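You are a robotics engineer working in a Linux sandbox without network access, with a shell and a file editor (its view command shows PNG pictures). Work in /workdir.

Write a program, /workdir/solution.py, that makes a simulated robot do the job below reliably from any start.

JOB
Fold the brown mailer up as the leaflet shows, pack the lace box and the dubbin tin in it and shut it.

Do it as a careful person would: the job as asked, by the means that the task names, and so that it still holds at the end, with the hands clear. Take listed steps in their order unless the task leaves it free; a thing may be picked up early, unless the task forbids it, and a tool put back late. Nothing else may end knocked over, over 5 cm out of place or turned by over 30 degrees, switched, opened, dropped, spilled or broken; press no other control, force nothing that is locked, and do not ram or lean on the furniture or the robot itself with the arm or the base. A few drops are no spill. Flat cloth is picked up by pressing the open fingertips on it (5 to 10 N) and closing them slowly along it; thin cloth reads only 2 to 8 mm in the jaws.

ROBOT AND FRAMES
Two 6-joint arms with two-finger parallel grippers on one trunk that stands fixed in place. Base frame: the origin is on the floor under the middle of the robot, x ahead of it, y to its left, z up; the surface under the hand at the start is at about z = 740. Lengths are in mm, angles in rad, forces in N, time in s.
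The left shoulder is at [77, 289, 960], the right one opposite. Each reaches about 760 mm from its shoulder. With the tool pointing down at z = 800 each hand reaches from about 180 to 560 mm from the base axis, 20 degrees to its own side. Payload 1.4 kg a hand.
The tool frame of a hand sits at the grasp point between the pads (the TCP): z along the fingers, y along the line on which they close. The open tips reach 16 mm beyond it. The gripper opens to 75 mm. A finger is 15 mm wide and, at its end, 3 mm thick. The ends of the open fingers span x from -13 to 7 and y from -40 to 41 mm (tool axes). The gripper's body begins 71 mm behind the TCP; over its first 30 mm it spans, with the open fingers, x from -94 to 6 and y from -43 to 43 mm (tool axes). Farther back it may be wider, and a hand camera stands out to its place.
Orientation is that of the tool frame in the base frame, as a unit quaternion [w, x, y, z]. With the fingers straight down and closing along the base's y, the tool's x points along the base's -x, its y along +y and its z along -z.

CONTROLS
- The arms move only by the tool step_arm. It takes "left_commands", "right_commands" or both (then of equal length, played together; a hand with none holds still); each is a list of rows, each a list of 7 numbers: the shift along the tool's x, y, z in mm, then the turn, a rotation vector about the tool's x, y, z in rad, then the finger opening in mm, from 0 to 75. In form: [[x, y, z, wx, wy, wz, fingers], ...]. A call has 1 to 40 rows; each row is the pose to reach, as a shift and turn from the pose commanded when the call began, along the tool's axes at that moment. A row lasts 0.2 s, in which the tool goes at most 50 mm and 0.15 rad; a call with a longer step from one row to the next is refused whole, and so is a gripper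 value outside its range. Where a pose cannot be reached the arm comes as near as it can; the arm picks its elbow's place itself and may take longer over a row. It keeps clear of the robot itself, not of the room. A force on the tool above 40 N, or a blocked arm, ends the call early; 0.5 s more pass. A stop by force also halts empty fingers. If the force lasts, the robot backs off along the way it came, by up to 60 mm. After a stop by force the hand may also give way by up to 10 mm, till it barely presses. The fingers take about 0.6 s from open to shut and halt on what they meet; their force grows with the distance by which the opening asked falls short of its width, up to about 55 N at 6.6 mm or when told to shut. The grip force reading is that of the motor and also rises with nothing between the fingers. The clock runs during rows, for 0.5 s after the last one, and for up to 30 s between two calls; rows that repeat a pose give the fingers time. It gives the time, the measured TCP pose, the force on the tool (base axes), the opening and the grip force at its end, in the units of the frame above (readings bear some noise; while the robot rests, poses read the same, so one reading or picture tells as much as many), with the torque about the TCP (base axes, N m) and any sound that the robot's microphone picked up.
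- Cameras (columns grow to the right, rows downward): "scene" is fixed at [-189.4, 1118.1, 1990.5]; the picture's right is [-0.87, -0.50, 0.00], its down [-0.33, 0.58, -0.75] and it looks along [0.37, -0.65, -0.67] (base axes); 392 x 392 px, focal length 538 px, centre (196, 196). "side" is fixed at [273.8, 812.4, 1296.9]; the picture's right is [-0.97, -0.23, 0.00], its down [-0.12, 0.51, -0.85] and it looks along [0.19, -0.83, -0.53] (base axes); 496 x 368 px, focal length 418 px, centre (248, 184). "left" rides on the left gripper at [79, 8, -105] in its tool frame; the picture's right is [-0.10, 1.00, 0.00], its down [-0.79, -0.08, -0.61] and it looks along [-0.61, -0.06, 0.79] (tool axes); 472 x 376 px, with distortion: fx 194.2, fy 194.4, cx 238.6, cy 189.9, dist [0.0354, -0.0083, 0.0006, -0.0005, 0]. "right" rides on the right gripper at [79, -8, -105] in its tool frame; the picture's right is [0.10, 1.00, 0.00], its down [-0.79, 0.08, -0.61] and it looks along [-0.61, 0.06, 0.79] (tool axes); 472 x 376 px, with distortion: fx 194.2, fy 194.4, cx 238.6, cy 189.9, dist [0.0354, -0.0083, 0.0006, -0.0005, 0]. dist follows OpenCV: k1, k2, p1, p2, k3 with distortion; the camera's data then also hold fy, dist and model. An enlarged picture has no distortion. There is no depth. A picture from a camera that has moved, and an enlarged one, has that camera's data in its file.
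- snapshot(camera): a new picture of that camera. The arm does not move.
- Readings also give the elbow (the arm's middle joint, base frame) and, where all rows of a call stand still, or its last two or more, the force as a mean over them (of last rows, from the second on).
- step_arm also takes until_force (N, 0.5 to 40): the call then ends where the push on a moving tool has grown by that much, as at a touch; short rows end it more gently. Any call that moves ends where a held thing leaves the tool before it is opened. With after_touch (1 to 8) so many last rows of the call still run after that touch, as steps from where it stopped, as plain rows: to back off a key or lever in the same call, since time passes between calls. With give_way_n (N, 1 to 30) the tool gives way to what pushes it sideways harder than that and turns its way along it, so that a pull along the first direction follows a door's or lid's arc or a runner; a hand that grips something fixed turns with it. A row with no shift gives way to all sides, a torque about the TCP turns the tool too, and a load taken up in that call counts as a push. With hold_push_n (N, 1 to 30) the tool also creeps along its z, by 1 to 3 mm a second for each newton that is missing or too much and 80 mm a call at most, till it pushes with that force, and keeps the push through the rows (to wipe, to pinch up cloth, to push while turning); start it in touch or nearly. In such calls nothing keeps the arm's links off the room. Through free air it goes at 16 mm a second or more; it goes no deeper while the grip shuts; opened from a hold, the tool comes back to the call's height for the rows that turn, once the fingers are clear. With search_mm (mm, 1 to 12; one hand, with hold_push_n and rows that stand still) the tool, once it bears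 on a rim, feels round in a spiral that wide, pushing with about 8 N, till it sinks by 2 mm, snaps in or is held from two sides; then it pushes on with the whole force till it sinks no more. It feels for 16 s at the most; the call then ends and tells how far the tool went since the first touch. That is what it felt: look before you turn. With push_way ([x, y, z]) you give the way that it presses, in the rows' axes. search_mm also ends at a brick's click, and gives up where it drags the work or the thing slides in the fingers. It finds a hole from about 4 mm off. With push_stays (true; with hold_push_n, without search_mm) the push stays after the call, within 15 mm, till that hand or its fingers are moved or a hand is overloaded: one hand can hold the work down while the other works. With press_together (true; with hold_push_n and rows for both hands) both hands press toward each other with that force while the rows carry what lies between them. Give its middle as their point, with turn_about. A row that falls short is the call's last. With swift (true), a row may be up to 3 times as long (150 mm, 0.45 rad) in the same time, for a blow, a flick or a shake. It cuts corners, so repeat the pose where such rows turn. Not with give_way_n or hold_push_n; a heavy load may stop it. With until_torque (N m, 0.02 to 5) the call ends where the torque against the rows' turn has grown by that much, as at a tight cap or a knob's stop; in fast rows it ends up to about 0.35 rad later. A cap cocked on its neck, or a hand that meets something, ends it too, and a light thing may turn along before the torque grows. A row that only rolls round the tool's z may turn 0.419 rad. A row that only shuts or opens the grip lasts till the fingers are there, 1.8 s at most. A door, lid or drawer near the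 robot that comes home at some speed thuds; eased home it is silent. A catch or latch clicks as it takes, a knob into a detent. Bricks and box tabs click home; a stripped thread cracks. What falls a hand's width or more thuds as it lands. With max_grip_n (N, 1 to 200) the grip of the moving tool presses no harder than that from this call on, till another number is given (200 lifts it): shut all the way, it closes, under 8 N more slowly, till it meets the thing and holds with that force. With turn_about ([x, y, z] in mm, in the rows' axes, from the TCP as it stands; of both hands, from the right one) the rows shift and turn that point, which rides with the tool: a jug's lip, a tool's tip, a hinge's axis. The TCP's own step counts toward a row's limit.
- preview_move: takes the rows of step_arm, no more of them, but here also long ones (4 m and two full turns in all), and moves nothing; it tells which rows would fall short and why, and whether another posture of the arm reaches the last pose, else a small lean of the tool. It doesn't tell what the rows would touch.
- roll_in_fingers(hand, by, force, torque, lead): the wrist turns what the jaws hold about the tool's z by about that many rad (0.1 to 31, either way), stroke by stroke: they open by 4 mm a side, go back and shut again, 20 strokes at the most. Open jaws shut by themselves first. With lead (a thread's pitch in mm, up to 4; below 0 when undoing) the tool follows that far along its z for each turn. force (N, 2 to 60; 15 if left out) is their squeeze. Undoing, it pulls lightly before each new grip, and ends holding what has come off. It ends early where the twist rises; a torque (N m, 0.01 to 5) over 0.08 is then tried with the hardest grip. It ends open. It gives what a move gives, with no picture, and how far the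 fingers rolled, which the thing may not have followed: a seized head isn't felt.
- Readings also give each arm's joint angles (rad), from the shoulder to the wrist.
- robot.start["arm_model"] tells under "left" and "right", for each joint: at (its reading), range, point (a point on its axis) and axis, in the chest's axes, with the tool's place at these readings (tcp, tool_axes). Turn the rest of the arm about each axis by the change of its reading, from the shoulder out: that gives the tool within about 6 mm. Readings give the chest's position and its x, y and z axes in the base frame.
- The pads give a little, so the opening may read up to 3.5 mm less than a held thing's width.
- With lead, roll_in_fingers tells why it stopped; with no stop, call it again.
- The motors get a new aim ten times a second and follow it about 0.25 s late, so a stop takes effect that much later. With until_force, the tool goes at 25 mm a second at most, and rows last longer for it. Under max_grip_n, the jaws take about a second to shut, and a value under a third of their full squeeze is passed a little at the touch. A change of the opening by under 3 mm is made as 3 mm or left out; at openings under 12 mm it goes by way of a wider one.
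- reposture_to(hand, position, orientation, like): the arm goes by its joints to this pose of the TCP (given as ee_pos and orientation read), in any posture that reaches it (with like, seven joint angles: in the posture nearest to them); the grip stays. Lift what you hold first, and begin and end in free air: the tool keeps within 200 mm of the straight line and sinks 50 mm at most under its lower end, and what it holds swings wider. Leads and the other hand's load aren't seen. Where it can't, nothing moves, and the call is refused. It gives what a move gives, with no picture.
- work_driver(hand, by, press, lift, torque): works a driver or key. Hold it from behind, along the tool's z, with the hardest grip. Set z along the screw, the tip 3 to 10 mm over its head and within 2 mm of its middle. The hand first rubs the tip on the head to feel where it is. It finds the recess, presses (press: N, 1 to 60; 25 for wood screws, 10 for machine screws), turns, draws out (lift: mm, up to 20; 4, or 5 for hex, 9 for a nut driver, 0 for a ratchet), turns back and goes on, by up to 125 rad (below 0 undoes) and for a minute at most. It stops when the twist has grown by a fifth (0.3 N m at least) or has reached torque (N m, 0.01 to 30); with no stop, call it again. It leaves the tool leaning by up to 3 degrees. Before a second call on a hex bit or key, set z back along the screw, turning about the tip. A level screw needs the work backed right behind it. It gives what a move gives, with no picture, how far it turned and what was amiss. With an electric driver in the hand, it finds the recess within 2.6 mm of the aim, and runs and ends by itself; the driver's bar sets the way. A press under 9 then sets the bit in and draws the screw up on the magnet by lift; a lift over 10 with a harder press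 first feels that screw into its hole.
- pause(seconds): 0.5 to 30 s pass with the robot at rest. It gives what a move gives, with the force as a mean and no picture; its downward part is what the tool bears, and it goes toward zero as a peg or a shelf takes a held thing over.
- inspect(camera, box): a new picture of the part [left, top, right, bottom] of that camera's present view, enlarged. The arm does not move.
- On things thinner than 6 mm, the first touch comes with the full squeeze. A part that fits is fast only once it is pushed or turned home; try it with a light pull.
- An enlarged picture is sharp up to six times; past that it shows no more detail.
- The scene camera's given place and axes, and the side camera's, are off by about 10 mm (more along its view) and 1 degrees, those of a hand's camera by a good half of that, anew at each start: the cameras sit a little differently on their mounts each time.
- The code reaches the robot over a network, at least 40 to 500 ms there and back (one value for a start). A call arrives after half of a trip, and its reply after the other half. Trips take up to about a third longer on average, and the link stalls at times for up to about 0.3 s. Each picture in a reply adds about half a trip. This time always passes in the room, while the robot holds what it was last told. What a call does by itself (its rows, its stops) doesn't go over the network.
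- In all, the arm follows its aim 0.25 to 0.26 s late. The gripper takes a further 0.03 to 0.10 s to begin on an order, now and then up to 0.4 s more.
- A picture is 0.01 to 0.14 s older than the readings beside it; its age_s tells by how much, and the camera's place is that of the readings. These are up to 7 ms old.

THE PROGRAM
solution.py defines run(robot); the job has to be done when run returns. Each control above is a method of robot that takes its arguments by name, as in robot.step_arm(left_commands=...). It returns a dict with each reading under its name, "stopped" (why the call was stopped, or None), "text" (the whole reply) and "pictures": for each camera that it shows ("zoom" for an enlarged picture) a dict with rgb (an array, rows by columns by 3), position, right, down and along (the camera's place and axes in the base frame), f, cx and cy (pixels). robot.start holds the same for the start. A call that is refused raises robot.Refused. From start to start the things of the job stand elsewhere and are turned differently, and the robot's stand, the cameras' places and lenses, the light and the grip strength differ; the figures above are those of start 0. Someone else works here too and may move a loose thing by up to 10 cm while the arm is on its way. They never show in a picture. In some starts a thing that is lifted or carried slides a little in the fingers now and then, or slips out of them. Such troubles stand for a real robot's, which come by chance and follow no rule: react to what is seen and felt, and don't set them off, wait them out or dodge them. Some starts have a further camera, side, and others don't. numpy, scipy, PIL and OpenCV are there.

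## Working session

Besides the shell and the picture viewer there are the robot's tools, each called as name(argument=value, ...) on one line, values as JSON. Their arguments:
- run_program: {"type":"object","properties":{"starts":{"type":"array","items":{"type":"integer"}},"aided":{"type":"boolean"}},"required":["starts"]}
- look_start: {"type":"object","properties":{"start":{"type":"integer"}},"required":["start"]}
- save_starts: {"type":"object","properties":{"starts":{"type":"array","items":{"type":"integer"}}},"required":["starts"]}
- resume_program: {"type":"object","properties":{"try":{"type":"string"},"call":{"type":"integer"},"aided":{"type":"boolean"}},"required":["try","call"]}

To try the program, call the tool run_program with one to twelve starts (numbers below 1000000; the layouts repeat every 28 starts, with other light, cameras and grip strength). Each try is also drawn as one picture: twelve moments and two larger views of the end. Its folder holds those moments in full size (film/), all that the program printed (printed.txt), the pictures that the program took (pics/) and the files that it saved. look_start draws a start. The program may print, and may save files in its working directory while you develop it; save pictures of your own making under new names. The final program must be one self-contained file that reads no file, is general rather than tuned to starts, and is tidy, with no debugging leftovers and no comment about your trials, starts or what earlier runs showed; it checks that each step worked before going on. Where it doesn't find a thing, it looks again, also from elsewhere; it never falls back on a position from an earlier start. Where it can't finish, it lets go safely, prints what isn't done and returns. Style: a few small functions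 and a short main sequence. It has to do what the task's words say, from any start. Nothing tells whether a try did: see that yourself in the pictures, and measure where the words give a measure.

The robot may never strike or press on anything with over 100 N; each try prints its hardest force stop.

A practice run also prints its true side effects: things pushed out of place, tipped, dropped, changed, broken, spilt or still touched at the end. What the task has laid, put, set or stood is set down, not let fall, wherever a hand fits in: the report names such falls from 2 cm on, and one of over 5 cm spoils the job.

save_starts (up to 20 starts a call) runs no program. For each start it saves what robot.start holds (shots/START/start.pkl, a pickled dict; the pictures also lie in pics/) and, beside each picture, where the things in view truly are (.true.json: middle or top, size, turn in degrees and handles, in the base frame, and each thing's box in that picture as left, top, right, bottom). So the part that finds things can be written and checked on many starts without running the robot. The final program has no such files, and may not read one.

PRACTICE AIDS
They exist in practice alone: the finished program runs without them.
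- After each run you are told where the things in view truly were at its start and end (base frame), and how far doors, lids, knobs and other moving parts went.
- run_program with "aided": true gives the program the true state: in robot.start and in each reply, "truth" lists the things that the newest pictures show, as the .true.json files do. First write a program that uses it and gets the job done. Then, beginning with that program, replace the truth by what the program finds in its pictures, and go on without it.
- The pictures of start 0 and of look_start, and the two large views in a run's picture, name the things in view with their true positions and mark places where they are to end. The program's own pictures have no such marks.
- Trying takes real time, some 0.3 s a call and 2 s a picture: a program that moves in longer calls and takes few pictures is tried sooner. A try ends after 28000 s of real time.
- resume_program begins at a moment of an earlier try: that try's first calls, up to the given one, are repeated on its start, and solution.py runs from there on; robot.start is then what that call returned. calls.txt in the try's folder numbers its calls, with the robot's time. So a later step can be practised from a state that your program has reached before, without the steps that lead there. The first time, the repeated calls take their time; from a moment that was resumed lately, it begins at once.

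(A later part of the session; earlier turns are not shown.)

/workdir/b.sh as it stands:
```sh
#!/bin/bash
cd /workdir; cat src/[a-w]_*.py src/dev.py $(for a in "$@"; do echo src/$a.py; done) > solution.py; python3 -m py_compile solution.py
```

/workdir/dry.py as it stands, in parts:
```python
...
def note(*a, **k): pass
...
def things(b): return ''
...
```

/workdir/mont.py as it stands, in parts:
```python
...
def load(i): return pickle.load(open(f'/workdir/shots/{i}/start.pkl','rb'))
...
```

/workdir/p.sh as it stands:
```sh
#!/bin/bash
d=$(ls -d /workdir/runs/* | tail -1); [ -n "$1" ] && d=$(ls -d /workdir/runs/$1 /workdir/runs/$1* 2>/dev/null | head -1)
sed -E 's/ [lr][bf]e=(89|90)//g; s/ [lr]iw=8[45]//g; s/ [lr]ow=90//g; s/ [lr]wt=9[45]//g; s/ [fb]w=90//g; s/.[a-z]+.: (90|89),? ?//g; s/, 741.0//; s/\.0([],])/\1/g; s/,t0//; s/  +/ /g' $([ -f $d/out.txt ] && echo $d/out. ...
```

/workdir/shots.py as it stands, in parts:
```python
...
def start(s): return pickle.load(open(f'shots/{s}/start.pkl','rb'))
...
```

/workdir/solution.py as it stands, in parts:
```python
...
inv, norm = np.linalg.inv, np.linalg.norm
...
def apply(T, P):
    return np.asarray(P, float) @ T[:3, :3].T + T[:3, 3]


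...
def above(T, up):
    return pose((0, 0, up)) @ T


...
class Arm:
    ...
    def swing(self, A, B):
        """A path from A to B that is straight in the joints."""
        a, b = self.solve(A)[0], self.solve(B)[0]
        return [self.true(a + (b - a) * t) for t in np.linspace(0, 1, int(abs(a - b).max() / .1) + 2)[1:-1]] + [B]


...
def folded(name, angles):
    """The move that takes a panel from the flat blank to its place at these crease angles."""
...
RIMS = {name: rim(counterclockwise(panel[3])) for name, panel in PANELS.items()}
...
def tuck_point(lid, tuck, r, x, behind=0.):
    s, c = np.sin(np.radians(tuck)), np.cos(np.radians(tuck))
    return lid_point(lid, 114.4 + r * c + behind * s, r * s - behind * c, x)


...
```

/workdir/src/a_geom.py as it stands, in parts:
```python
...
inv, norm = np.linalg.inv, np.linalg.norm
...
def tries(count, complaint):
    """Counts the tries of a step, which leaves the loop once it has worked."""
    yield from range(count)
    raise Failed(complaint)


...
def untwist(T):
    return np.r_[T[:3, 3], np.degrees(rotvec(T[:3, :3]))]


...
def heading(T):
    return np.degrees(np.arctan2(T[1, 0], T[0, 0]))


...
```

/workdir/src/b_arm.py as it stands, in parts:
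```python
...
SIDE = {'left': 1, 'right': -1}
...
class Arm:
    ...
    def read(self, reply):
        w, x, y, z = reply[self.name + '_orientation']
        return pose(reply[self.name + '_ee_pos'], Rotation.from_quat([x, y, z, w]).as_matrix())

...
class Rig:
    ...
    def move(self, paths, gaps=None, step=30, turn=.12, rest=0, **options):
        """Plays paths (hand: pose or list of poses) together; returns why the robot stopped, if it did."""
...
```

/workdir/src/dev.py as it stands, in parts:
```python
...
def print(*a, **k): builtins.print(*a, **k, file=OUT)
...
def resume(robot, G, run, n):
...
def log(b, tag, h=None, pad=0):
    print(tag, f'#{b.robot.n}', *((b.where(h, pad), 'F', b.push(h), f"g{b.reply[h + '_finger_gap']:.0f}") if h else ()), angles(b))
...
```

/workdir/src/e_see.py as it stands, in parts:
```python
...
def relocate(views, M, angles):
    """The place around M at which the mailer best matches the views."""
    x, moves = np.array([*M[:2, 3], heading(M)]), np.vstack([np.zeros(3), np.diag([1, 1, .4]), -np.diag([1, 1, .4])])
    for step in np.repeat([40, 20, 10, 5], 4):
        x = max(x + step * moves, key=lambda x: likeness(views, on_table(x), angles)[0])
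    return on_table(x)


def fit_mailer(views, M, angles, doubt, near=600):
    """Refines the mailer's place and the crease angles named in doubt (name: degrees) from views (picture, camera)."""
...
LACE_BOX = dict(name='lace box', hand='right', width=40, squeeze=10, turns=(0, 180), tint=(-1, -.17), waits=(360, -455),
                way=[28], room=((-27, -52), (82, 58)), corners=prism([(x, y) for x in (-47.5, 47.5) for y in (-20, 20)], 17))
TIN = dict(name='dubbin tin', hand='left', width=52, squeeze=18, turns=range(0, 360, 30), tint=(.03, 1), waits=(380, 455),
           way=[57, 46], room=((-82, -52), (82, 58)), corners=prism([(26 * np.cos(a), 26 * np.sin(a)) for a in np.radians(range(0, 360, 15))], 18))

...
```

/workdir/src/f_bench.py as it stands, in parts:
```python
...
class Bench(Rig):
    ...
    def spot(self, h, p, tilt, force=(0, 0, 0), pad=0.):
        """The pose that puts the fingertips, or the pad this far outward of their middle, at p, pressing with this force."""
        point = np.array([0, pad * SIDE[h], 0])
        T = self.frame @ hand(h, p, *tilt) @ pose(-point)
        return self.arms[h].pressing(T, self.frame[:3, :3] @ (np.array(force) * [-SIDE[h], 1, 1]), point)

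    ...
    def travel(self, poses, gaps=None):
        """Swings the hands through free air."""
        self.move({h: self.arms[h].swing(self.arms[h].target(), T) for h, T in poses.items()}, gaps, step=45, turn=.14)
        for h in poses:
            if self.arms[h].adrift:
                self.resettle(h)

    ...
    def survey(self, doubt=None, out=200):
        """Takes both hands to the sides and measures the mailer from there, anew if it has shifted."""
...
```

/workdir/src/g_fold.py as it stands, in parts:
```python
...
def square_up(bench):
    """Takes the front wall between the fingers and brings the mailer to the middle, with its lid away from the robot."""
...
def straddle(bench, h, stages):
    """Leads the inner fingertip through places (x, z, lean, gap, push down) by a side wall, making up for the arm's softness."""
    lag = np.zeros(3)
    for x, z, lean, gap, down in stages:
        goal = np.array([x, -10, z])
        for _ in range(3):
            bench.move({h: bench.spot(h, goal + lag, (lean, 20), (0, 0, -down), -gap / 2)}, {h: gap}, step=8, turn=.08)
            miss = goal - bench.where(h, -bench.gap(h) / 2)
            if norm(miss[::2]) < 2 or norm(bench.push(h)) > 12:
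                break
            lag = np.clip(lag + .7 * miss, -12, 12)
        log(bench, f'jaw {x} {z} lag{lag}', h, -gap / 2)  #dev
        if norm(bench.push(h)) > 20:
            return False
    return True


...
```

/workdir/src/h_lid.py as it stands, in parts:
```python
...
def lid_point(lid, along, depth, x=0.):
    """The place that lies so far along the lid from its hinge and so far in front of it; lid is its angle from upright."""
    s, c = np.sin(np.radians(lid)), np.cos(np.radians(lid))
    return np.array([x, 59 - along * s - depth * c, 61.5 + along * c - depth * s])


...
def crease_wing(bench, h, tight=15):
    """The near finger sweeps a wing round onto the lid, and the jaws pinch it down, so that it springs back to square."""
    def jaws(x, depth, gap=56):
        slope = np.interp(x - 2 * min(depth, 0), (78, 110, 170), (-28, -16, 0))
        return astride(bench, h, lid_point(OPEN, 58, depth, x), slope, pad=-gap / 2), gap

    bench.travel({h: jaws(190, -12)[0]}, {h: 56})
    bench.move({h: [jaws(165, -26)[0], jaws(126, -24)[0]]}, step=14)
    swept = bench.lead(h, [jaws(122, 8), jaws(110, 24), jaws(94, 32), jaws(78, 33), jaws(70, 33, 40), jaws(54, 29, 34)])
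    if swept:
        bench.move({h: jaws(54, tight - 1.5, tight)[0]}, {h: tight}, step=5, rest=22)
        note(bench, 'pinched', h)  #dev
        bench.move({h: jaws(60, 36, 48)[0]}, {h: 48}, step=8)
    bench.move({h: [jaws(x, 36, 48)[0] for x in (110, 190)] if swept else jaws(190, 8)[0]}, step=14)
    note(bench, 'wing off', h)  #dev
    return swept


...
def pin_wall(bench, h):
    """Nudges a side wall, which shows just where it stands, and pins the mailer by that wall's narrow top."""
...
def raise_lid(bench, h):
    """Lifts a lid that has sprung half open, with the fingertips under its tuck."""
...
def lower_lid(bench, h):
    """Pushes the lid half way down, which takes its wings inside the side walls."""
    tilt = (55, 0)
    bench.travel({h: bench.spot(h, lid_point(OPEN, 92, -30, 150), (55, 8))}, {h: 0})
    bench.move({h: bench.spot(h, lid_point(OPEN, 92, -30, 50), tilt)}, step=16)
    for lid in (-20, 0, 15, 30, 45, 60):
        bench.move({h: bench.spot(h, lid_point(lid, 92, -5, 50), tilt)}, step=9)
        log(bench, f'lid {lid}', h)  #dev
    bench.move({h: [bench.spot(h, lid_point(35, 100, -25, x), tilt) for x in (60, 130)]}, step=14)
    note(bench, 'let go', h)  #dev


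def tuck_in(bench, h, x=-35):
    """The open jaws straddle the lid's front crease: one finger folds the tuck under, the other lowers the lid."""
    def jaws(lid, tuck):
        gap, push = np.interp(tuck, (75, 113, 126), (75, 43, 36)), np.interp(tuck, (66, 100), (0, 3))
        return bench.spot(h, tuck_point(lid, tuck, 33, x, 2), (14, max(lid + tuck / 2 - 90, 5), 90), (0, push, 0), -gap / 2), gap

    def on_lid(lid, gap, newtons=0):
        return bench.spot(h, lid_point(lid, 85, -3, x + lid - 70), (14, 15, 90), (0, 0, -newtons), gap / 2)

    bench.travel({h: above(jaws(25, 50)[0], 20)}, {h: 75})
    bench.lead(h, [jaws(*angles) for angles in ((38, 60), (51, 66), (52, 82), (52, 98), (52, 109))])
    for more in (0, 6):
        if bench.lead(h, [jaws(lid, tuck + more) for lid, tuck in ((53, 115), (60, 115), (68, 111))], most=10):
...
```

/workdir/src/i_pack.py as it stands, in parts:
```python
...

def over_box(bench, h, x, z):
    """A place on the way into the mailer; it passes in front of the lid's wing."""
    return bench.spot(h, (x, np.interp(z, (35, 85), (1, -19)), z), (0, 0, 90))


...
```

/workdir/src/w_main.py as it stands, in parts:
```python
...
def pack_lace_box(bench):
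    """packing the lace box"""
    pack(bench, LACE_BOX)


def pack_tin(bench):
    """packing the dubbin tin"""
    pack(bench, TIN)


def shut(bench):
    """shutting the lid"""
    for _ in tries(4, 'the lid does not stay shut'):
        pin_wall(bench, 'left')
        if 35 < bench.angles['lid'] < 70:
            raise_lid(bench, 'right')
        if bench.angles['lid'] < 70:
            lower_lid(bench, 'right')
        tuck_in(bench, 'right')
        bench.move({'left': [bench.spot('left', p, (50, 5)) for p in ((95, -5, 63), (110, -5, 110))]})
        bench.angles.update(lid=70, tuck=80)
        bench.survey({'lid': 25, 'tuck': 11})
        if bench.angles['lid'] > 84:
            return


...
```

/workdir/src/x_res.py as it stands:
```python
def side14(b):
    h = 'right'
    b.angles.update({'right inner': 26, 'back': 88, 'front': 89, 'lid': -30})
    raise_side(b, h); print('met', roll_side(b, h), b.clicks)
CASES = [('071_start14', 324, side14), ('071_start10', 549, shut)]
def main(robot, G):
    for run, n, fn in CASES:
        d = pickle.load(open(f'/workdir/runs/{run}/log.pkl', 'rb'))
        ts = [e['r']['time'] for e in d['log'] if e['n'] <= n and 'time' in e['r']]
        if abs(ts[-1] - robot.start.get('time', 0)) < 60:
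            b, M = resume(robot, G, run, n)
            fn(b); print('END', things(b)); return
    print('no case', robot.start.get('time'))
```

```bash
cd /workdir && python3 - <<'E'
import re
def sub(f, a, b):
    s = open(f).read(); assert s.count(a) == 1, (f, a, s.count(a)); open(f, 'w').write(s.replace(a, b))
sub('src/h_lid.py', """        bench.move({h: jaws(54, tight - 1.5, tight)[0]}, {h: tight}, step=5, rest=22)
""", """        for _ in range(3):
            if not bench.move({h: jaws(54, tight - 1.5, tight)[0]}, {h: tight}, step=5, rest=22):
                break
""")
sub('src/h_lid.py', '''    """Pushes the lid half way down, which takes its wings inside the side walls."""''',
 '''    """Pushes the lid half way down, which takes its wings inside the side walls; tells whether they went in."""''')
sub('src/h_lid.py', """    note(bench, 'let go', h)  #dev
""", """    note(bench, 'let go', h)  #dev
    bench.travel({h: bench.spot(h, (200, -30, 130), (15,))})
    views, angles = bench.views((h,)), {**bench.angles, 'lid': 20}
    M, bench.angles = fit_mailer(views, relocate(views, bench.M, angles), angles, {'lid': 12})
    log(bench, f'half {bench.angles["lid"]:.0f} {untwist(inv(bench.M) @ M)}')  #dev
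    return bench.angles['lid'] > 13 and abs(heading(inv(bench.M) @ M)) < 7


def square_wings(bench):
    \"\"\"Nudges both wings inward at once, so that they pass the tops of the side walls.\"\"\"
    ways = {h: [bench.spot(h, lid_point(bench.angles['lid'], 66, 40, x), (55, 5)) for x in (140, 72, 140)] for h in SIDE}
    bench.travel({h: way[0] for h, way in ways.items()}, dict.fromkeys(SIDE, 0))
    bench.move({h: way[1:] for h, way in ways.items()}, step=8)
    log(bench, 'wings squared')  #dev
""")
sub('src/w_main.py', """    for _ in tries(4, 'the lid does not stay shut'):
        pin_wall(bench, 'left')
        if 35 < bench.angles['lid'] < 70:
            raise_lid(bench, 'right')
        if bench.angles['lid'] < 70:
            lower_lid(bench, 'right')
        tuck_in(bench, 'right')
        bench.move({'left': [bench.spot('left', p, (50, 5)) for p in ((95, -5, 63), (110, -5, 110))]})
        bench.angles.update(lid=70, tuck=80)
        bench.survey({'lid': 25, 'tuck': 11})
        if bench.angles['lid'] > 84:
            return
""", """    for _ in tries(5, 'the lid does not stay shut'):
        pin_wall(bench, 'left')
        if 35 < bench.angles['lid'] < 70:
            raise_lid(bench, 'right')
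        if bench.angles['lid'] >= 70 or lower_lid(bench, 'right'):
            tuck_in(bench, 'right')
            bench.angles.update(lid=70, tuck=80)
        bench.move({'left': [bench.spot('left', p, (50, 5)) for p in ((95, -5, 63), (110, -5, 110))]})
        bench.survey({'lid': 25, 'tuck': 11})
        if bench.angles['lid'] > 84:
            return
        if bench.angles['lid'] < 13:
            square_up(bench)
            square_wings(bench)
            bench.survey({'lid': 6})
""")
sub('src/i_pack.py', '''def over_box(bench, h, x, z):
    """A place on the way into the mailer; it passes in front of the lid's wing."""
    return bench.spot(h, (x, np.interp(z, (35, 85), (1, -19)), z), (0, 0, 90))
''', '''def over_box(bench, item, x, z):
    """A place on the item's way into the mailer; it passes in front of the lid's wing."""
    return bench.spot(item['hand'], (x, np.interp(z, (35, 85), (item['y'], -19)), z), (0, 0, 90))
''')
s = open('src/i_pack.py').read().replace('over_box(bench, h,', 'over_box(bench, item,'); open('src/i_pack.py', 'w').write(s)
sub('src/e_see.py', "way=[28], room", "way=[28], y=-4, room")
sub('src/e_see.py', "way=[57, 46], room", "way=[57, 46], y=1, room")
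open('src/x_res.py', 'w').write('''def repack(b):
    pack_lace_box(b); pack_tin(b); shut(b)
CASES = [('076_start33', 843, shut), ('076_start45', 542, repack)]
def main(robot, G):
    for run, n, fn in CASES:
        d = pickle.load(open(f'/workdir/runs/{run}/log.pkl', 'rb'))
        ts = [e['r']['time'] for e in d['log'] if e['n'] <= n and 'time' in e['r']]
        if abs(ts[-1] - robot.start.get('time', 0)) < 60:
            b, M = resume(robot, G, run, n)
            fn(b); print('END', things(b)); return
    print('no case', robot.start.get('time'))
''')
E
grep -n '^==' runs/076_start45/out.txt; ./b.sh x_res
```

```text
1:== make_room 0 0 cpu 0
24:== raise_front_and_back 132 258 cpu 17
47:== turn_ears_in 249 462 cpu 21
68:== lock_sides 301 595 cpu 24
136:== crease_lid 450 836 cpu 28
163:== pack_lace_box 538 988 cpu 31
175:== pack_tin 564 1031 cpu 33
188:== shut 596 1078 cpu 34
```

resume_program(try="076_start33", call=843, aided=true)

```text
start 33: the program ran to its end; ended at 1555 s after 108 calls; force stops 1, the hardest at 40 N; side effects: none; picture: runs/077_start33/film.png
truly, at the start (base frame, mm): brown mailer middle [285.0, 86.0, 741.0], turned -89.0 degrees; lace box middle [510.0, -162.0, 748.0], turned -46.0 degrees; brown mailer inside top [289.0, 86.0, 743.0], turned -89.0 degrees; dubbin tin middle [516.0, 395.0, 749.0], turned 150.0 degrees; brown mailer right outer wall middle [288.0, -44.0, 741.0], turned to -0.0 degrees (shut 90.0, open 0.0); brown mailer right wall top middle [289.0, -79.0, 741.0], turned to 0.0 degrees (shut 90.0, open 0.0); brown mailer right inner wall middle [290.0, -114.0, 741.0], turned to 0.0 degrees (shut 90.0, open 0.0); brown mailer right front ear middle [199.0, -38.0, 741.0], turned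 to -0.0 degrees (shut 90.0, open 0.0); brown mailer right back ear middle [377.0, -33.0, 741.0], turned to 0.0 degrees (shut 90.0, open 0.0); brown mailer front wall middle [194.0, 83.0, 741.0], turned to 0.0 degrees (shut 90.0, open 0.0); brown mailer back wall middle [375.0, 88.0, 741.0], turned to -0.0 degrees (shut 90.0, open 0.0); brown mailer right lid wing middle [468.0, -20.0, 741.0], turned to 0.0 degrees (shut 90.0, open 0.0); brown mailer lid middle [464.0, 90.0, 741.0], turned to -0.0 degrees (shut 90.0, open 0.0); brown mailer left outer wall middle [281.0, 215.0, 741.0], turned to -0.0 degrees (shut 90.0, open 0.0); brown mailer left front ear middle [192.0, 204.0, 741.0], turned to -0.0 degrees (shut 90.0, open 0.0); brown mailer left inner wall middle [279.0, 285.0, 741.0], turned to 0.0 degrees (shut 90.0, open 0.0)
truly, at the end (base frame, mm): brown mailer middle [395.0, 15.0, 741.0], turned -87.0 degrees; lace box middle [404.0, -7.0, 751.0], turned 93.0 degrees; brown mailer inside top [399.0, 16.0, 743.0], turned -87.0 degrees; dubbin tin middle [393.0, 77.0, 752.0], turned 63.0 degrees; brown mailer left wall top middle [390.0, 110.0, 804.0], turned to 94.4 degrees (shut 90.0, open 0.0); brown mailer right wall top middle [400.0, -80.0, 804.0], turned to 93.0 degrees (shut 90.0, open 0.0); brown mailer left front ear middle [357.0, 108.0, 772.0], turned to 89.5 degrees (shut 90.0, open 0.0); brown mailer left outer wall middle [389.0, 114.0, 773.0], turned to 89.6 degrees (shut 90.0, open 0.0); brown mailer right front ear middle [367.0, -82.0, 772.0], turned to 89.5 degrees (shut 90.0, open 0.0); brown mailer right outer wall middle [401.0, -83.0, 773.0], turned to 89.6 degrees (shut 90.0, open 0.0); brown mailer left lid wing middle [391.0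, 103.0, 779.0], turned to 88.2 degrees (shut 90.0, open 0.0); brown mailer left inner wall middle [390.0, 107.0, 773.0], turned to 85.7 degrees (shut 90.0, open 0.0); brown mailer right inner wall middle [400.0, -76.0, 773.0], turned to 86.3 degrees (shut 90.0, open 0.0); brown mailer right lid wing middle [400.0, -70.0, 779.0], turned to 92.9 degrees (shut 90.0, open 0.0); brown mailer left back ear middle [422.0, 112.0, 771.0], turned to 89.5 degrees (shut 90.0, open 0.0); brown mailer right back ear middle [432.0, -78.0, 771.0], turned to 89.5 degrees (shut 90.0, open 0.0)
truly, parts that move: brown mailer right outer wall turns from 90 (shut) to 0 (open) degrees: -0 at the start, -0 to 90.5 on the way, 89.6 at the end; brown mailer right wall top turns from 90 (shut) to 0 (open) degrees: 0 at the start, -0.4 to 99.3 on the way, 93 at the end; brown mailer right inner wall turns from 90 (shut) to 0 (open) degrees: 0 at the start, -0.6 to 109.9 on the way, 86.3 at the end; brown mailer right front ear turns from 90 (shut) to 0 (open) degrees: -0 at the start, -56 to 154.2 on the way, 89.5 at the end; brown mailer right back ear turns from 90 (shut) to 0 (open) degrees: 0 at the start, -57.6 to 146.3 on the way, 89.5 at the end; brown mailer front wall turns from 90 (shut) to 0 (open) degrees: 0 at the start, 0 to 154.2 on the way, 89.2 at the end; brown mailer back wall turns from 90 (shut) to 0 (open) degrees: -0 at the start, -0.1 to 154.7 on the way, 91.2 at the end; brown mailer right lid wing turns from 90 (shut) to 0 (open) degrees: 0 at the start, -1 to 160.5 on the way, 92.9 at the end
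off #947 [-20.  -59.3 144.9] F [0.3 0.1 0.8] g70 M[395.0, 15.0, 741.0],-87.0,t0 bw=91 fw=89 l=91 lbe=90 lfe=90 liw=86 llw=88 low=90 lwt=94 rlw=93 rwt=
  survey [375.1  13.3] -87.0 [('lid', 88), ('tuck', 86)] 0.04 #951 M[395.0, 15.0, 741.0],-87.0,t0 lbe=90 lfe=90 liw=86 llw=88 low=90 lwt=94 rbe=90 rfe
END lac[404.0, -7.0, 751.0],93.0,t0 inM[22.4  7.8  8. ] dub[393.0, 77.0, 752.0],63.0,t0 inM[-62.    1.2   9. ]
```

```bash
cd /workdir && ./p.sh 077_start33 | cut -c1-170
```

```text
nudged #845 [101. -3.3 46.2] F [-0.9 -0.4 0.1] g0 M[391, 2],-88 l=-31 liw=88 llw=84 lwt=91 rlw=93 rwt=93
lid -20 #861 [ 51.6 94.6 140.4] F [ 0.6 -3.1 -0. ] g0 M[391, 2],-88 bw=91 l=-16 liw=88 llw=84 lwt=91 rlw=93 rwt=93 tf=56
lid 0 #862 [ 51.1 63.6 146.7] F [ 0.2 -3.3 0.8] g0 M[391, 2],-88 bw=91 l=-1 liw=88 llw=84 lwt=91 rlw=93 rwt=93 tf=56
lid 15 #863 [ 51.3 41.2 145.9] F [ 0.6 -3. -0.7] g0 M[391, 2],-89 bw=91 l=14 liw=88 llw=84 lwt=91 rlw=93 rwt=93 tf=56
lid 30 #864 [ 51.6 20.7 139.4] F [-1.2 -3.3 -0.4] g0 M[391, 2],-89 l=28 liw=88 llw=84 lwt=91 riw=86 rlw=93 rwt=93 tf=56
lid 45 #865 [ 51.5 1.7 126.9] F [-0.2 -3.6 -1.2] g0 M[390, 2],-89 l=42 liw=88 llw=88 lwt=91 riw=86 rlw=93 rwt=93 tf=56
lid 60 #866 [ 51.1 -14.9 109.4] F [ 0.5 -2.1 -1.6] g0 M[390, 2],-89 l=57 liw=88 llw=88 lwt=91 riw=86 rlw=93 rwt=93 tf=56
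let go #867 [131.9 20.2 153.9] F [-0.9 0.7 1. ] g0 M[390, 2],-89 bw=91 l=25 liw=88 llw=88 lwt=91 rlw=93 rwt=93 tf=56
half 28 [-1.3 -6. 0. 0. 0. -0.1] #869 M[390, 2],-89 bw=91 l=25 liw=88 llw=88 lwt=91 rlw=93 rwt=93 tf=56
lead lag[8.4 9.5 4.8] #873 [-33.2 -9.9 152.5] F [-2.8 3.4 -1.4] g74 M[391, 14, 766],-88,t15 l=46 llw=103 rlw=93 rwt=93 tf=82
lead lag[ 7.4 -0.3 6. ] #876 [-37.5 -22.5 123.3] F [ 2.2 -0.2 -1.5] g74 M[392, 13, 764],-88,t13 l=54 llw=107 rlw=93 rwt=93 tf=86
lead lag[14. 5.2 5. ] #879 [-31.9 -20.2 114.6] F [-2.7 4.9 -1.4] g69 M[392, 13, 762],-88,t12 l=54 llw=107 rlw=93 rwt=93 tf=97
lead lag[14. 8.7 6.8] #881 [-33.5 -15.4 112.2] F [-2.4 2.7 -2. ] g55 M[392, 13, 762],-88,t12 l=56 llw=108 rlw=93 rwt=93 tf=115
lead lag[14. 13.5 9.3] #884 [-34.8 -15.5 111.2] F [-1.6 2.6 -1.9] g45 M[396, 19, 752],-86,t6 l=54 llw=109 rlw=93 rwt=93 tf=115
STOP 885 stopped in row 3 (right hand): the held thing left the tool; the commanded pose is now the measured one
lead lag[7.7 9.3 2.7] #888 [-30.2 -17.1 109.7] F [-2.9 3.4 -1.5] g41 M[397, 23, 742],-86 l=49 llw=109 rlw=93 rwt=93 tf=112
lead lag[7.7 9.3 2.7] #889 [-32.1 -19. 100.6] F [-2.1 1.8 -2.9] g41 M[397, 23, 742],-86 l=56 llw=111 rlw=93 rwt=93 tf=115
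lead lag[2.5 8.8 1.4] #892 [-33.9 -23. 88. ] F [-0.9 1. -2.6] g45 M[397, 24],-86 l=63 llw=114 rlw=93 rwt=93 tf=116
turned #893 [-30.8 -10.4 90.2] F [-0.9 -1.4 -4.2] g44 M[397, 24],-86 bw=91 l=69 llw=120 rlw=93 rwt=93 tf=104
press 85 0 #895 [-30.2 -7.6 85.3] F [ 0.5 -3. -2.7] g70 M[397, 24],-86 bw=91 l=72 llw=124 rlw=93 rwt=93 tf=102
press 90 3 #896 [-28.9 -6.4 83.4] F [ 0.5 0.9 -13.2] g70 M[397, 24],-86 bw=91 l=74 llw=129 rlw=93 rwt=93 tf=101
press 90 12 #897 [-28.2 -7.9 81.3] F [ 0.4 4.4 -22.1] g70 M[397, 24],-86 bw=91 l=74 llw=130 rlw=93 rwt=93 tf=101
off #898 [-16.9 -58.8 144.9] F [-0.2 -0.2 1.2] g70 M[397, 24],-86 bw=91 l=74 llw=132 rlw=93 rwt=93 tf=102
 survey [375.2 14.4] -87.8 [('lid', 48), ('tuck', 69)] 0.04 #902 M[395, 17, 742],-87 llw=89 riw=86 rlw=93 rwt=93
nudged #904 [101. -2.7 43.8] F [-1. 0.6 -0.3] g0 M[395, 15, 742],-87 bw=91 l=44 llw=89 rlw=93 rwt=93 tf=68
raised #918 [139. 0.8 174.7] F [ 0.6 -1.4 0.3] g0 M[395, 15],-87 bw=89 l=17 liw=86 llw=89 rlw=93 rwt=93 tf=55
lid -20 #921 [ 49.9 95.1 145.2] F [ 0.8 -3. -0.3] g0 M[395, 15],-87 bw=89 l=17 liw=86 llw=89 rlw=93 rwt=93 tf=55
lid 0 #922 [ 50.2 62.9 152.1] F [-0.4 -1.6 0.2] g0 M[395, 15],-87 bw=89 l=17 liw=86 llw=89 rlw=93 rwt=93 tf=55
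lid 15 #923 [ 49.2 41.5 151. ] F [ 0.7 -2.4 0.9] g0 M[395, 15],-87 bw=89 l=20 liw=86 llw=89 rlw=93 rwt=93 tf=55
lid 30 #924 [ 48.8 18.8 143.8] F [-1. -2.8 0.2] g0 M[395, 15],-87 l=32 liw=86 llw=89 riw=86 rlw=93 rwt=93 tf=55
lid 45 #925 [ 48.8 -0.5 130.3] F [-0.5 -1.9 0.2] g0 M[395, 15],-87 l=45 liw=86 llw=89 riw=86 rlw=93 rwt=93 tf=55
lid 60 #926 [ 48.6 -14.6 113.4] F [ 0.1 -2.2 -0.2] g0 M[395, 15],-87 l=58 liw=86 llw=89 riw=86 rlw=93 rwt=93 tf=55
let go #927 [128.6 20.2 156.7] F [-0. 1.5 0.7] g0 M[395, 15],-87 bw=91 l=27 liw=86 llw=89 rlw=93 rwt=93 tf=55
half 30 [-1.8 0.2 0. 0. 0. 1.2] #929 M[395, 15],-87 bw=91 l=27 liw=86 llw=89 rlw=93 rwt=93 tf=55
lead lag[0. 0. 0.] #931 [-35.1 -6. 152.7] F [ 2.2 -2.2 -0.9] g74 M[395, 15],-87 bw=91 l=33 liw=86 llw=89 rlw=93 rwt=93 tf=70
lead lag[0. 0. 0.] #932 [-34.4 -22.8 123.5] F [ 0.2 -1.3 -1.2] g74 M[395, 15],-87 bw=91 l=46 liw=86 llw=89 rlw=93 rwt=93 tf=74
lead lag[3.1 1.9 0.2] #934 [-32.8 -19.5 114. ] F [-2. 1.8 -0.9] g70 M[395, 15],-87 bw=91 l=47 liw=86 llw=89 rlw=93 rwt=93 tf=86
lead lag[7.4 5. 2.4] #937 [-32.9 -14.7 113.2] F [-3.4 2.8 -2.6] g56 M[395, 15],-87 l=46 liw=86 llw=89 rlw=93 rwt=93 tf=102
lead lag[7.4 5. 2.4] #938 [-34.5 -15.1 108.6] F [-0.6 2.6 -1.8] g44 M[395, 15],-87 l=49 liw=86 llw=89 rlw=93 rwt=93 tf=113
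lead lag[0. 0. 0.] #939 [-34. -16.6 108.4] F [ 0.4 0.9 -2.2] g42 M[395, 15],-87 l=50 liw=86 llw=89 rlw=93 rwt=93 tf=115
lead lag[0. 0. 0.] #940 [-33.1 -21.3 97.7] F [ 1.3 0.2 -1.5] g42 M[395, 15],-87 l=58 liw=86 llw=89 rlw=93 rwt=93 tf=115
lead lag[0. 0. 0.] #941 [-32.1 -25.4 88.4] F [-0.3 1.5 -1.6] g45 M[395, 15],-87 l=63 liw=86 llw=89 rlw=93 rwt=93 tf=113
turned #942 [-30.6 -14.7 88.6] F [-0.3 0. -1.9] g45 M[395, 15],-87 bw=91 fw=89 l=70 liw=86 llw=89 rlw=93 rwt=93 tf=103
press 85 0 #944 [-28.3 -11.6 81.3] F [ 2.1 -2.1 -2.2] g70 M[395, 15],-87 bw=91 fw=89 l=76 liw=86 llw=89 rlw=93 rwt=93 tf=100
press 90 3 #945 [-22.5 -17.9 70.4] F [ 1.6 -1.1 -2.7] g70 M[395, 15],-87 bw=91 fw=89 l=85 liw=86 llw=88 rlw=93 tf=94
press 90 12 #946 [-17.6 -26.5 61.9] F [ 1.4 0.3 -11. ] g70 M[395, 15],-87 fw=89 l=91 liw=86 llw=88 rlw=93 rwt=93 tf=88
off #947 [-20. -59.3 144.9] F [0.3 0.1 0.8] g70 M[395, 15],-87 bw=91 fw=89 l=91 liw=86 llw=88 rlw=93 rwt=93 tf=88
 survey [375.1 13.3] -87.0 [('lid', 88), ('tuck', 86)] 0.04 #951 M[395, 15],-87 liw=86 llw=88 riw=86 rlw=93 rwt=93
END lac[404, -7, 751],93 inM[22.4 7.8 8. ] dub[393, 77, 752],63,t0 inM[-62. 1.2 9. ]
```

View /workdir/runs/077_start33/film.png

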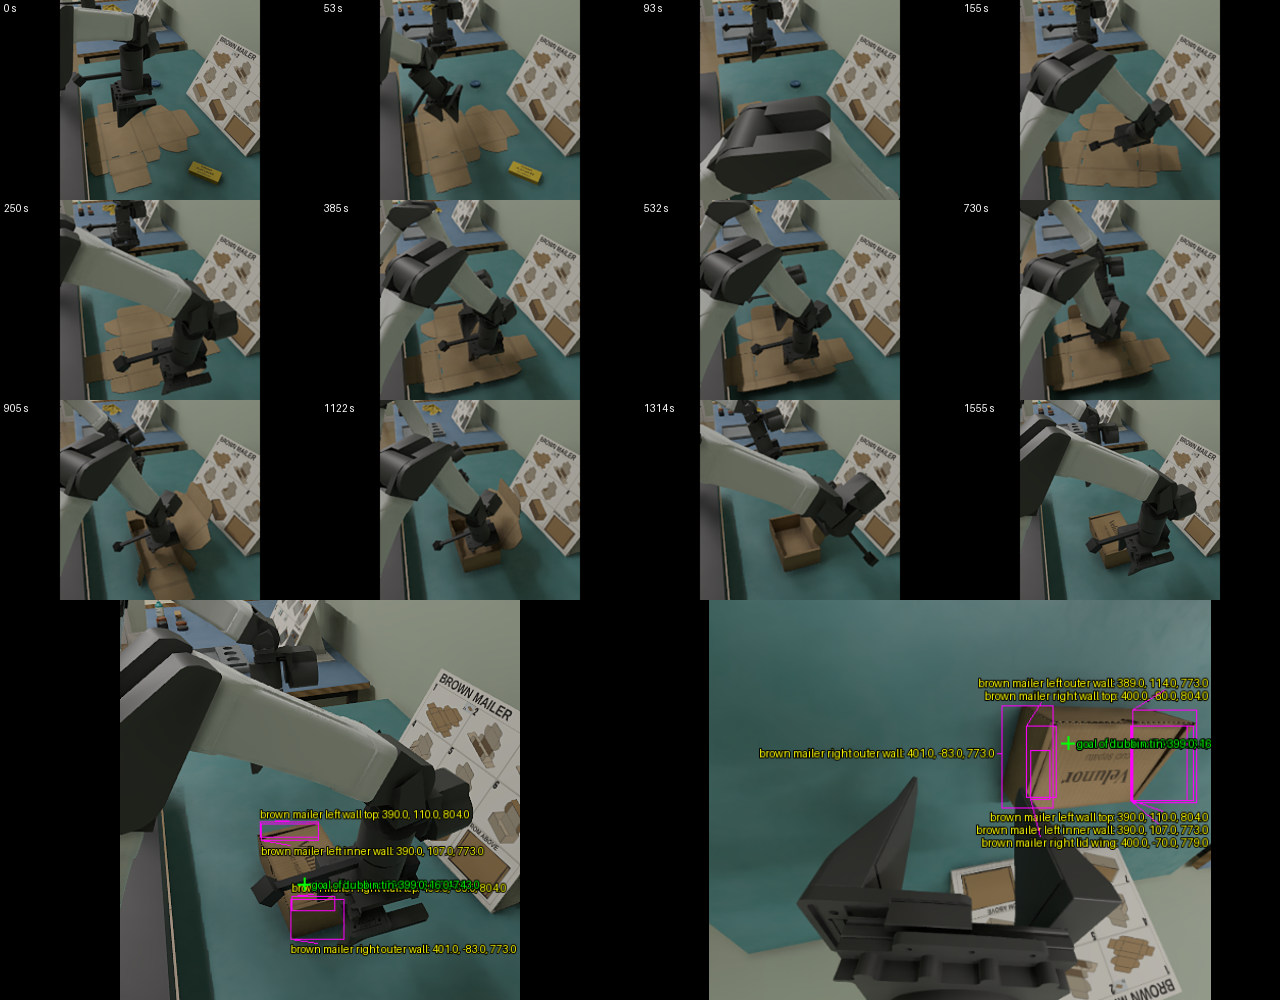

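```bash
cd /workdir && cat > path.py <<'E'
import sys, runpy, types, pickle, numpy as np
S = runpy.run_path('solution.py'); globals().update({k: v for k, v in S.items() if k != 'print'})
class Rb: n = 0
b, M = resume(Rb(), {}, '077_start33', 867)
h = 'right'; arm = b.arms[h]
def jaws(lid, tuck, x=-35):
    gap, push = np.interp(tuck, (75, 113, 126), (75, 43, 36)), np.interp(tuck, (66, 100), (0, 3))
    return b.spot(h, tuck_point(lid, tuck, 33, x, 2), (14, max(lid + tuck / 2 - 90, 5), 90), (0, push, 0), -gap / 2), gap
B = above(jaws(25, 50)[0], 20)
ang = {**b.angles, 'lid': 26, 'tuck': 56}
P = np.vstack([apply(b.M @ folded(n, ang), RIMS[n][0]) for n in ('lid', 'tuck', 'right wing')])
for name, A in (('old', b.spot(h, lid_point(35, 100, -25, 130), (55, 0))), ('new', b.spot(h, (200, -30, 130), (15,))), ('high', b.spot(h, (180, 0, 215), (15,)))):
    print(name)
    for T in arm.swing(A, B)[::2]:
        tips = [apply(T, (0, s * 38, 0)) for s in (-1, 0, 1)]
        print('  ', [apply(inv(b.M), t).round() for t in tips], round(min(norm(P - t, axis=1).min() for t in tips)))
E
python3 path.py
```

```text
old
   [array([137.,  29., 124.]), array([113.,  23., 153.]), array([ 89.,  17., 182.])] 19
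   [array([104.,  44., 128.]), array([ 79.,  26., 150.]), array([ 54.,   8., 172.])] 8
   [array([ 64.,  56., 142.]), array([ 44.,  27., 156.]), array([ 24.,  -2., 170.])] 13
   [array([ 18.,  60., 167.]), array([  7.,  25., 172.]), array([ -5., -11., 178.])] 16
   [array([-33.,  54., 202.]), array([-34.,  16., 199.]), array([-35., -22., 196.])] 33
new
   [array([218., -10., 128.]), array([182., -16., 137.]), array([146., -23., 146.])] 63
   [array([170.,  26., 145.]), array([138.,   7., 152.]), array([106., -12., 159.])] 26
   [array([110.,  51., 163.]), array([ 86.,  22., 167.]), array([ 62.,  -7., 171.])] 12
   [array([ 41.,  61., 182.]), array([ 28.,  26., 183.]), array([ 15., -10., 183.])] 24
   [array([-33.,  54., 202.]), array([-34.,  16., 199.]), array([-35., -22., 196.])] 33
high
   [array([200.,  11., 204.]), array([164.,   5., 213.]), array([128.,  -1., 222.])] 72
   [array([161.,  33., 201.]), array([128.,  16., 209.]), array([ 95.,  -1., 217.])] 52
   [array([114.,  50., 200.]), array([ 88.,  23., 205.]), array([ 61.,  -4., 210.])] 43
   [array([ 60.,  59., 200.]), array([ 42.,  25., 202.]), array([ 25.,  -9., 204.])] 40
   [array([ -1.,  58., 201.]), array([ -7.,  21., 200.]), array([-14., -16., 198.])] 37
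```

```bash
cd /workdir && sed -i 's/    bench.travel({h: bench.spot(h, (200, -30, 130), (15,))})\n    views/X/' src/h_lid.py && python3 - <<'E'
s = open('src/h_lid.py').read()
a = "    bench.travel({h: bench.spot(h, (200, -30, 130), (15,))})\n    views"
assert s.count(a) == 1
open('src/h_lid.py', 'w').write(s.replace(a, "    bench.travel({h: bench.spot(h, (180, 0, 215), (15,))})\n    views"))
E
./b.sh x_res
```

```text
(no output)
```

resume_program(try="076_start33", call=843, aided=true)

```text
start 33: the program ran to its end; ended at 1498 s after 63 calls; force stops 0; side effects: none; picture: runs/078_start33/film.png
truly, at the start (base frame, mm): brown mailer middle [285.0, 86.0, 741.0], turned -89.0 degrees; lace box middle [510.0, -162.0, 748.0], turned -46.0 degrees; brown mailer inside top [289.0, 86.0, 743.0], turned -89.0 degrees; dubbin tin middle [516.0, 395.0, 749.0], turned 150.0 degrees; brown mailer right outer wall middle [288.0, -44.0, 741.0], turned to -0.0 degrees (shut 90.0, open 0.0); brown mailer right wall top middle [289.0, -79.0, 741.0], turned to 0.0 degrees (shut 90.0, open 0.0); brown mailer right inner wall middle [290.0, -114.0, 741.0], turned to 0.0 degrees (shut 90.0, open 0.0); brown mailer right front ear middle [199.0, -38.0, 741.0], turned to -0.0 degrees (shut 90.0, open 0.0); brown mailer right back ear middle [377.0, -33.0, 741.0], turned to 0.0 degrees (shut 90.0, open 0.0); brown mailer front wall middle [194.0, 83.0, 741.0], turned to 0.0 degrees (shut 90.0, open 0.0); brown mailer back wall middle [375.0, 88.0, 741.0], turned to -0.0 degrees (shut 90.0, open 0.0); brown mailer right lid wing middle [468.0, -20.0, 741.0], turned to 0.0 degrees (shut 90.0, open 0.0); brown mailer lid middle [464.0, 90.0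, 741.0], turned to -0.0 degrees (shut 90.0, open 0.0); brown mailer left outer wall middle [281.0, 215.0, 741.0], turned to -0.0 degrees (shut 90.0, open 0.0); brown mailer left front ear middle [192.0, 204.0, 741.0], turned to -0.0 degrees (shut 90.0, open 0.0); brown mailer left inner wall middle [279.0, 285.0, 741.0], turned to 0.0 degrees (shut 90.0, open 0.0)
truly, at the end (base frame, mm): brown mailer middle [576.0, 306.0, 741.0], turned -126.0 degrees; lace box middle [557.0, 268.0, 751.0], turned 54.0 degrees; brown mailer inside top [579.0, 303.0, 743.0], turned -126.0 degrees; dubbin tin middle [607.0, 346.0, 752.0], turned 24.0 degrees; brown mailer front wall middle [528.0, 340.0, 773.0], turned to 89.5 degrees (shut 90.0, open 0.0); brown mailer right wall top middle [520.0, 228.0, 804.0], turned to 93.1 degrees (shut 90.0, open 0.0); brown mailer right inner wall middle [523.0, 232.0, 773.0], turned to 86.3 degrees (shut 90.0, open 0.0); brown mailer left wall top middle [632.0, 383.0, 804.0], turned to 94.0 degrees (shut 90.0, open 0.0); brown mailer lid middle [625.0, 270.0, 862.0], turned to -0.2 degrees (shut 90.0, open 0.0); brown mailer right outer wall middle [519.0, 226.0, 773.0], turned to 89.6 degrees (shut 90.0, open 0.0); brown mailer right lid wing middle [556.0, 214.0, 863.0], turned to 92.7 degrees (shut 90.0, open 0.0); brown mailer left inner wall middle [630.0, 380.0, 773.0], turned to 85.3 degrees (shut 90.0, open 0.0); brown mailer left outer wall middle [634.0, 385.0, 773.0], turned to 89.6 degrees (shut 90.0, open 0.0); brown mailer tuck flap middle [606.0, 284.0, 934.0], turned to 57.5 degrees (shut 90.0, open 0.0); brown mailer back wall middle [624.0, 271.0, 773.0], turned to 89.5 degrees (shut 90.0, open 0.0); brown mailer left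 lid wing middle [659.0, 357.0, 863.0], turned to 84.0 degrees (shut 90.0, open 0.0)
truly, parts that move: brown mailer right outer wall turns from 90 (shut) to 0 (open) degrees: -0 at the start, -0 to 89.6 on the way, 89.6 at the end; brown mailer right wall top turns from 90 (shut) to 0 (open) degrees: 0 at the start, 0 to 93.1 on the way, 93.1 at the end; brown mailer right inner wall turns from 90 (shut) to 0 (open) degrees: 0 at the start, 0 to 86.3 on the way, 86.3 at the end; brown mailer right front ear turns from 90 (shut) to 0 (open) degrees: -0 at the start, -0 to -0 on the way, -0 at the end; brown mailer right back ear turns from 90 (shut) to 0 (open) degrees: 0 at the start, 0 to 89.5 on the way, 89.5 at the end; brown mailer front wall turns from 90 (shut) to 0 (open) degrees: 0 at the start, 0 to 89.5 on the way, 89.5 at the end; brown mailer back wall turns from 90 (shut) to 0 (open) degrees: -0 at the start, -0 to 91.2 on the way, 89.5 at the end; brown mailer right lid wing turns from 90 (shut) to 0 (open) degrees: 0 at the start, 0 to 93.1 on the way, 92.7 at the end
  File "solution.py", line 21, in tries
<run_path>.Failed: the mailer is not to be seen in the shape that it should have by now
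```

```bash
cd /workdir && ./p.sh | cut -c1-170
```

```text
nudged #845 [101. -3.1 46.1] F [-1. 0.6 -0.1] g0 M[391, 1],-88 l=-31 liw=88 llw=84 lwt=91 riw=86 rlw=93 rwt=93
lid -20 #861 [ 51.5 94.3 140.8] F [ 0.3 -3. 0.1] g0 M[391, 1, 742],-88 bw=91 l=-16 liw=88 llw=84 lwt=92 rlw=93 rwt=93 tf=56
lid 0 #862 [ 51. 64.1 147.1] F [-1. -3. 0.5] g0 M[391, 1, 742],-88 bw=91 l=-1 liw=88 llw=84 lwt=92 rlw=93 rwt=93 tf=56
lid 15 #863 [ 51.3 41.7 145.5] F [ 0.4 -3.4 0.7] g0 M[391, 1, 742],-89 bw=91 l=14 liw=88 llw=84 lwt=92 rlw=93 rwt=93 tf=56
lid 30 #864 [ 51.4 19.4 139.6] F [ 0.7 -3. 0.1] g0 M[390, 1],-89 l=28 liw=88 llw=84 lwt=92 riw=86 rlw=93 rwt=93 tf=56
lid 45 #865 [ 50.4 2.6 128.8] F [-0.1 -4.4 -2. ] g0 M[376, 1],-95 l=30 llw=84 riw=86 rlw=93 rwt=93 tf=56
lid 60 #866 [ 51.3 -12.5 109.1] F [-0.3 -4.1 -0.9] g0 M[358, 5],-105 l=30 llw=84 riw=86 rlw=93 rwt=93 tf=56
let go #867 [131.1 19.6 154.1] F [ 1.1 0.8 -0.2] g0 M[358, 5],-105 bw=91 l=4 llw=84 rlw=93 rwt=93 tf=56
half 8 [ -4.2 -34.5 0. 0. 0. -16.2] #869 M[358, 5],-105 bw=91 l=4 llw=84 riw=86 rlw=93 rwt=93 tf=56
 survey [339.3 2.8] -104.6 [('lid', 8), ('tuck', 56)] 0.03 #873 M[358, 5],-105 l=4 llw=84 riw=86 rlw=93 rwt=93 tf=56
 survey [338.3 4.8] -104.8 [('lid', 9), ('tuck', 54)] 0.03 #876 M[358, 5],-105 bw=91 l=4 llw=84 riw=86 rlw=93 rwt=93 tf=56
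pinched #879 [ 33. -64.5 36.2] F [ 0.3 0.5 -0.1] g0 M[415, 124, 742],-126 bw=91 l=3 llw=84 riw=86 rlw=93 rwt=93 tf=58
 survey [408.3 117.4] -120.9 [('lid', 0)] 0.05 #885 M[425, 119, 742],-121 l=-2 llw=84 riw=86 rlw=93 rwt=93 tf=58
 tipped -1 [479. 295. 877.]
 tipped -2 [485. 304. 873.]
 survey [412.4 125.3] -120.2 [('lid', 0)] 0.05 #888 M[425, 119, 742],-121 l=-2 llw=84 riw=86 rlw=93 rwt=93 tf=58
 tipped -2 [484. 318. 875.]
 tipped -3 [483. 331. 876.]
 tipped -4 [481. 345. 878.]
 tipped -5 [478. 358. 878.]
 tipped -6 [473. 370. 879.]
 tipped -7 [468. 382. 879.]
pinched #891 [ 35.3 -61.6 29.2] F [2.2 0.1 1.3] g0 M[493, 233],-116 l=3 llw=84 riw=86 rlw=93 rwt=93 tf=59
 survey [604.2 71.7] -90.6 [('lid', 0)] 0.44 #897 M[493, 233],-116 l=3 llw=84 riw=86 rlw=93 rwt=93 tf=59
 tipped -1 [518. 253. 873.]
 tipped -1 [522. 259. 868.]
 tipped -2 [525. 264. 864.]
 tipped -2 [528. 270. 859.]
 tipped -1 [ 513. -147. 872.]
 tipped -1 [ 517. -144. 868.]
 tipped -2 [ 520. -141. 863.]
 tipped -2 [ 523. -139. 858.]
 survey [654.2 181.4] -80.6 [('lid', 0)] 0.12 #900 M[557, 273, 750],-121,t8 l=-2 llw=84 riw=86 rlw=93 rwt=93 tf=97
 tipped -1 [529. 292. 858.]
 tipped -1 [530. 314. 857.]
 tipped -2 [528. 336. 855.]
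 tipped -2 [525. 358. 853.]
 tipped -1 [ 519. -123. 852.]
 tipped -1 [ 514. -108. 846.]
 tipped -2 [508. -93. 839.]
 tipped -2 [501. -78. 832.]
 survey [687.4 173.5] -110.4 [('lid', 4)] 0.04 #903 M[576, 306],-126 l=1 llw=84 riw=86 rlw=93 rwt=93 tf=59
 tipped -1 [522. 355. 847.]
 tipped -1 [520. 351. 841.]
 tipped -2 [517. 348. 835.]
 tipped -2 [514. 344. 829.]
 tipped -2 [511. 340. 823.]
 tipped -1 [504. -70. 836.]
 tipped -1 [508. -62. 839.]
 tipped -2 [512. -54. 842.]
 tipped -2 [515. -47. 846.]
 tipped -2 [519. -39. 849.]
 tipped -2 [523. -32. 852.]
 survey [669.8 119.3] -79.4 [('lid', 4)] 0.14 #906 M[576, 306],-126 llw=84 riw=86 rlw=93 rwt=93 tf=58
Traceback (most recent call last):
 File "solution.py", line 1635, in run
 File "solution.py", line 1689, in main
 File "solution.py", line 1552, in shut
 File "solution.py", line 1038, in square_up
 File "solution.py", line 756, in survey
 File "solution.py", line 21, in tries
<run_path>.Failed: the mailer is not to be seen in the shape that it should have by now
```

```bash
cd /workdir && python3 - <<'E'
s = open('src/w_main.py').read()
a = "            square_up(bench)\n            square_wings(bench)"
assert s.count(a) == 1
open('src/w_main.py', 'w').write(s.replace(a, "            square_wings(bench)"))
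E
./b.sh x_res
```

```text
(no output)
```

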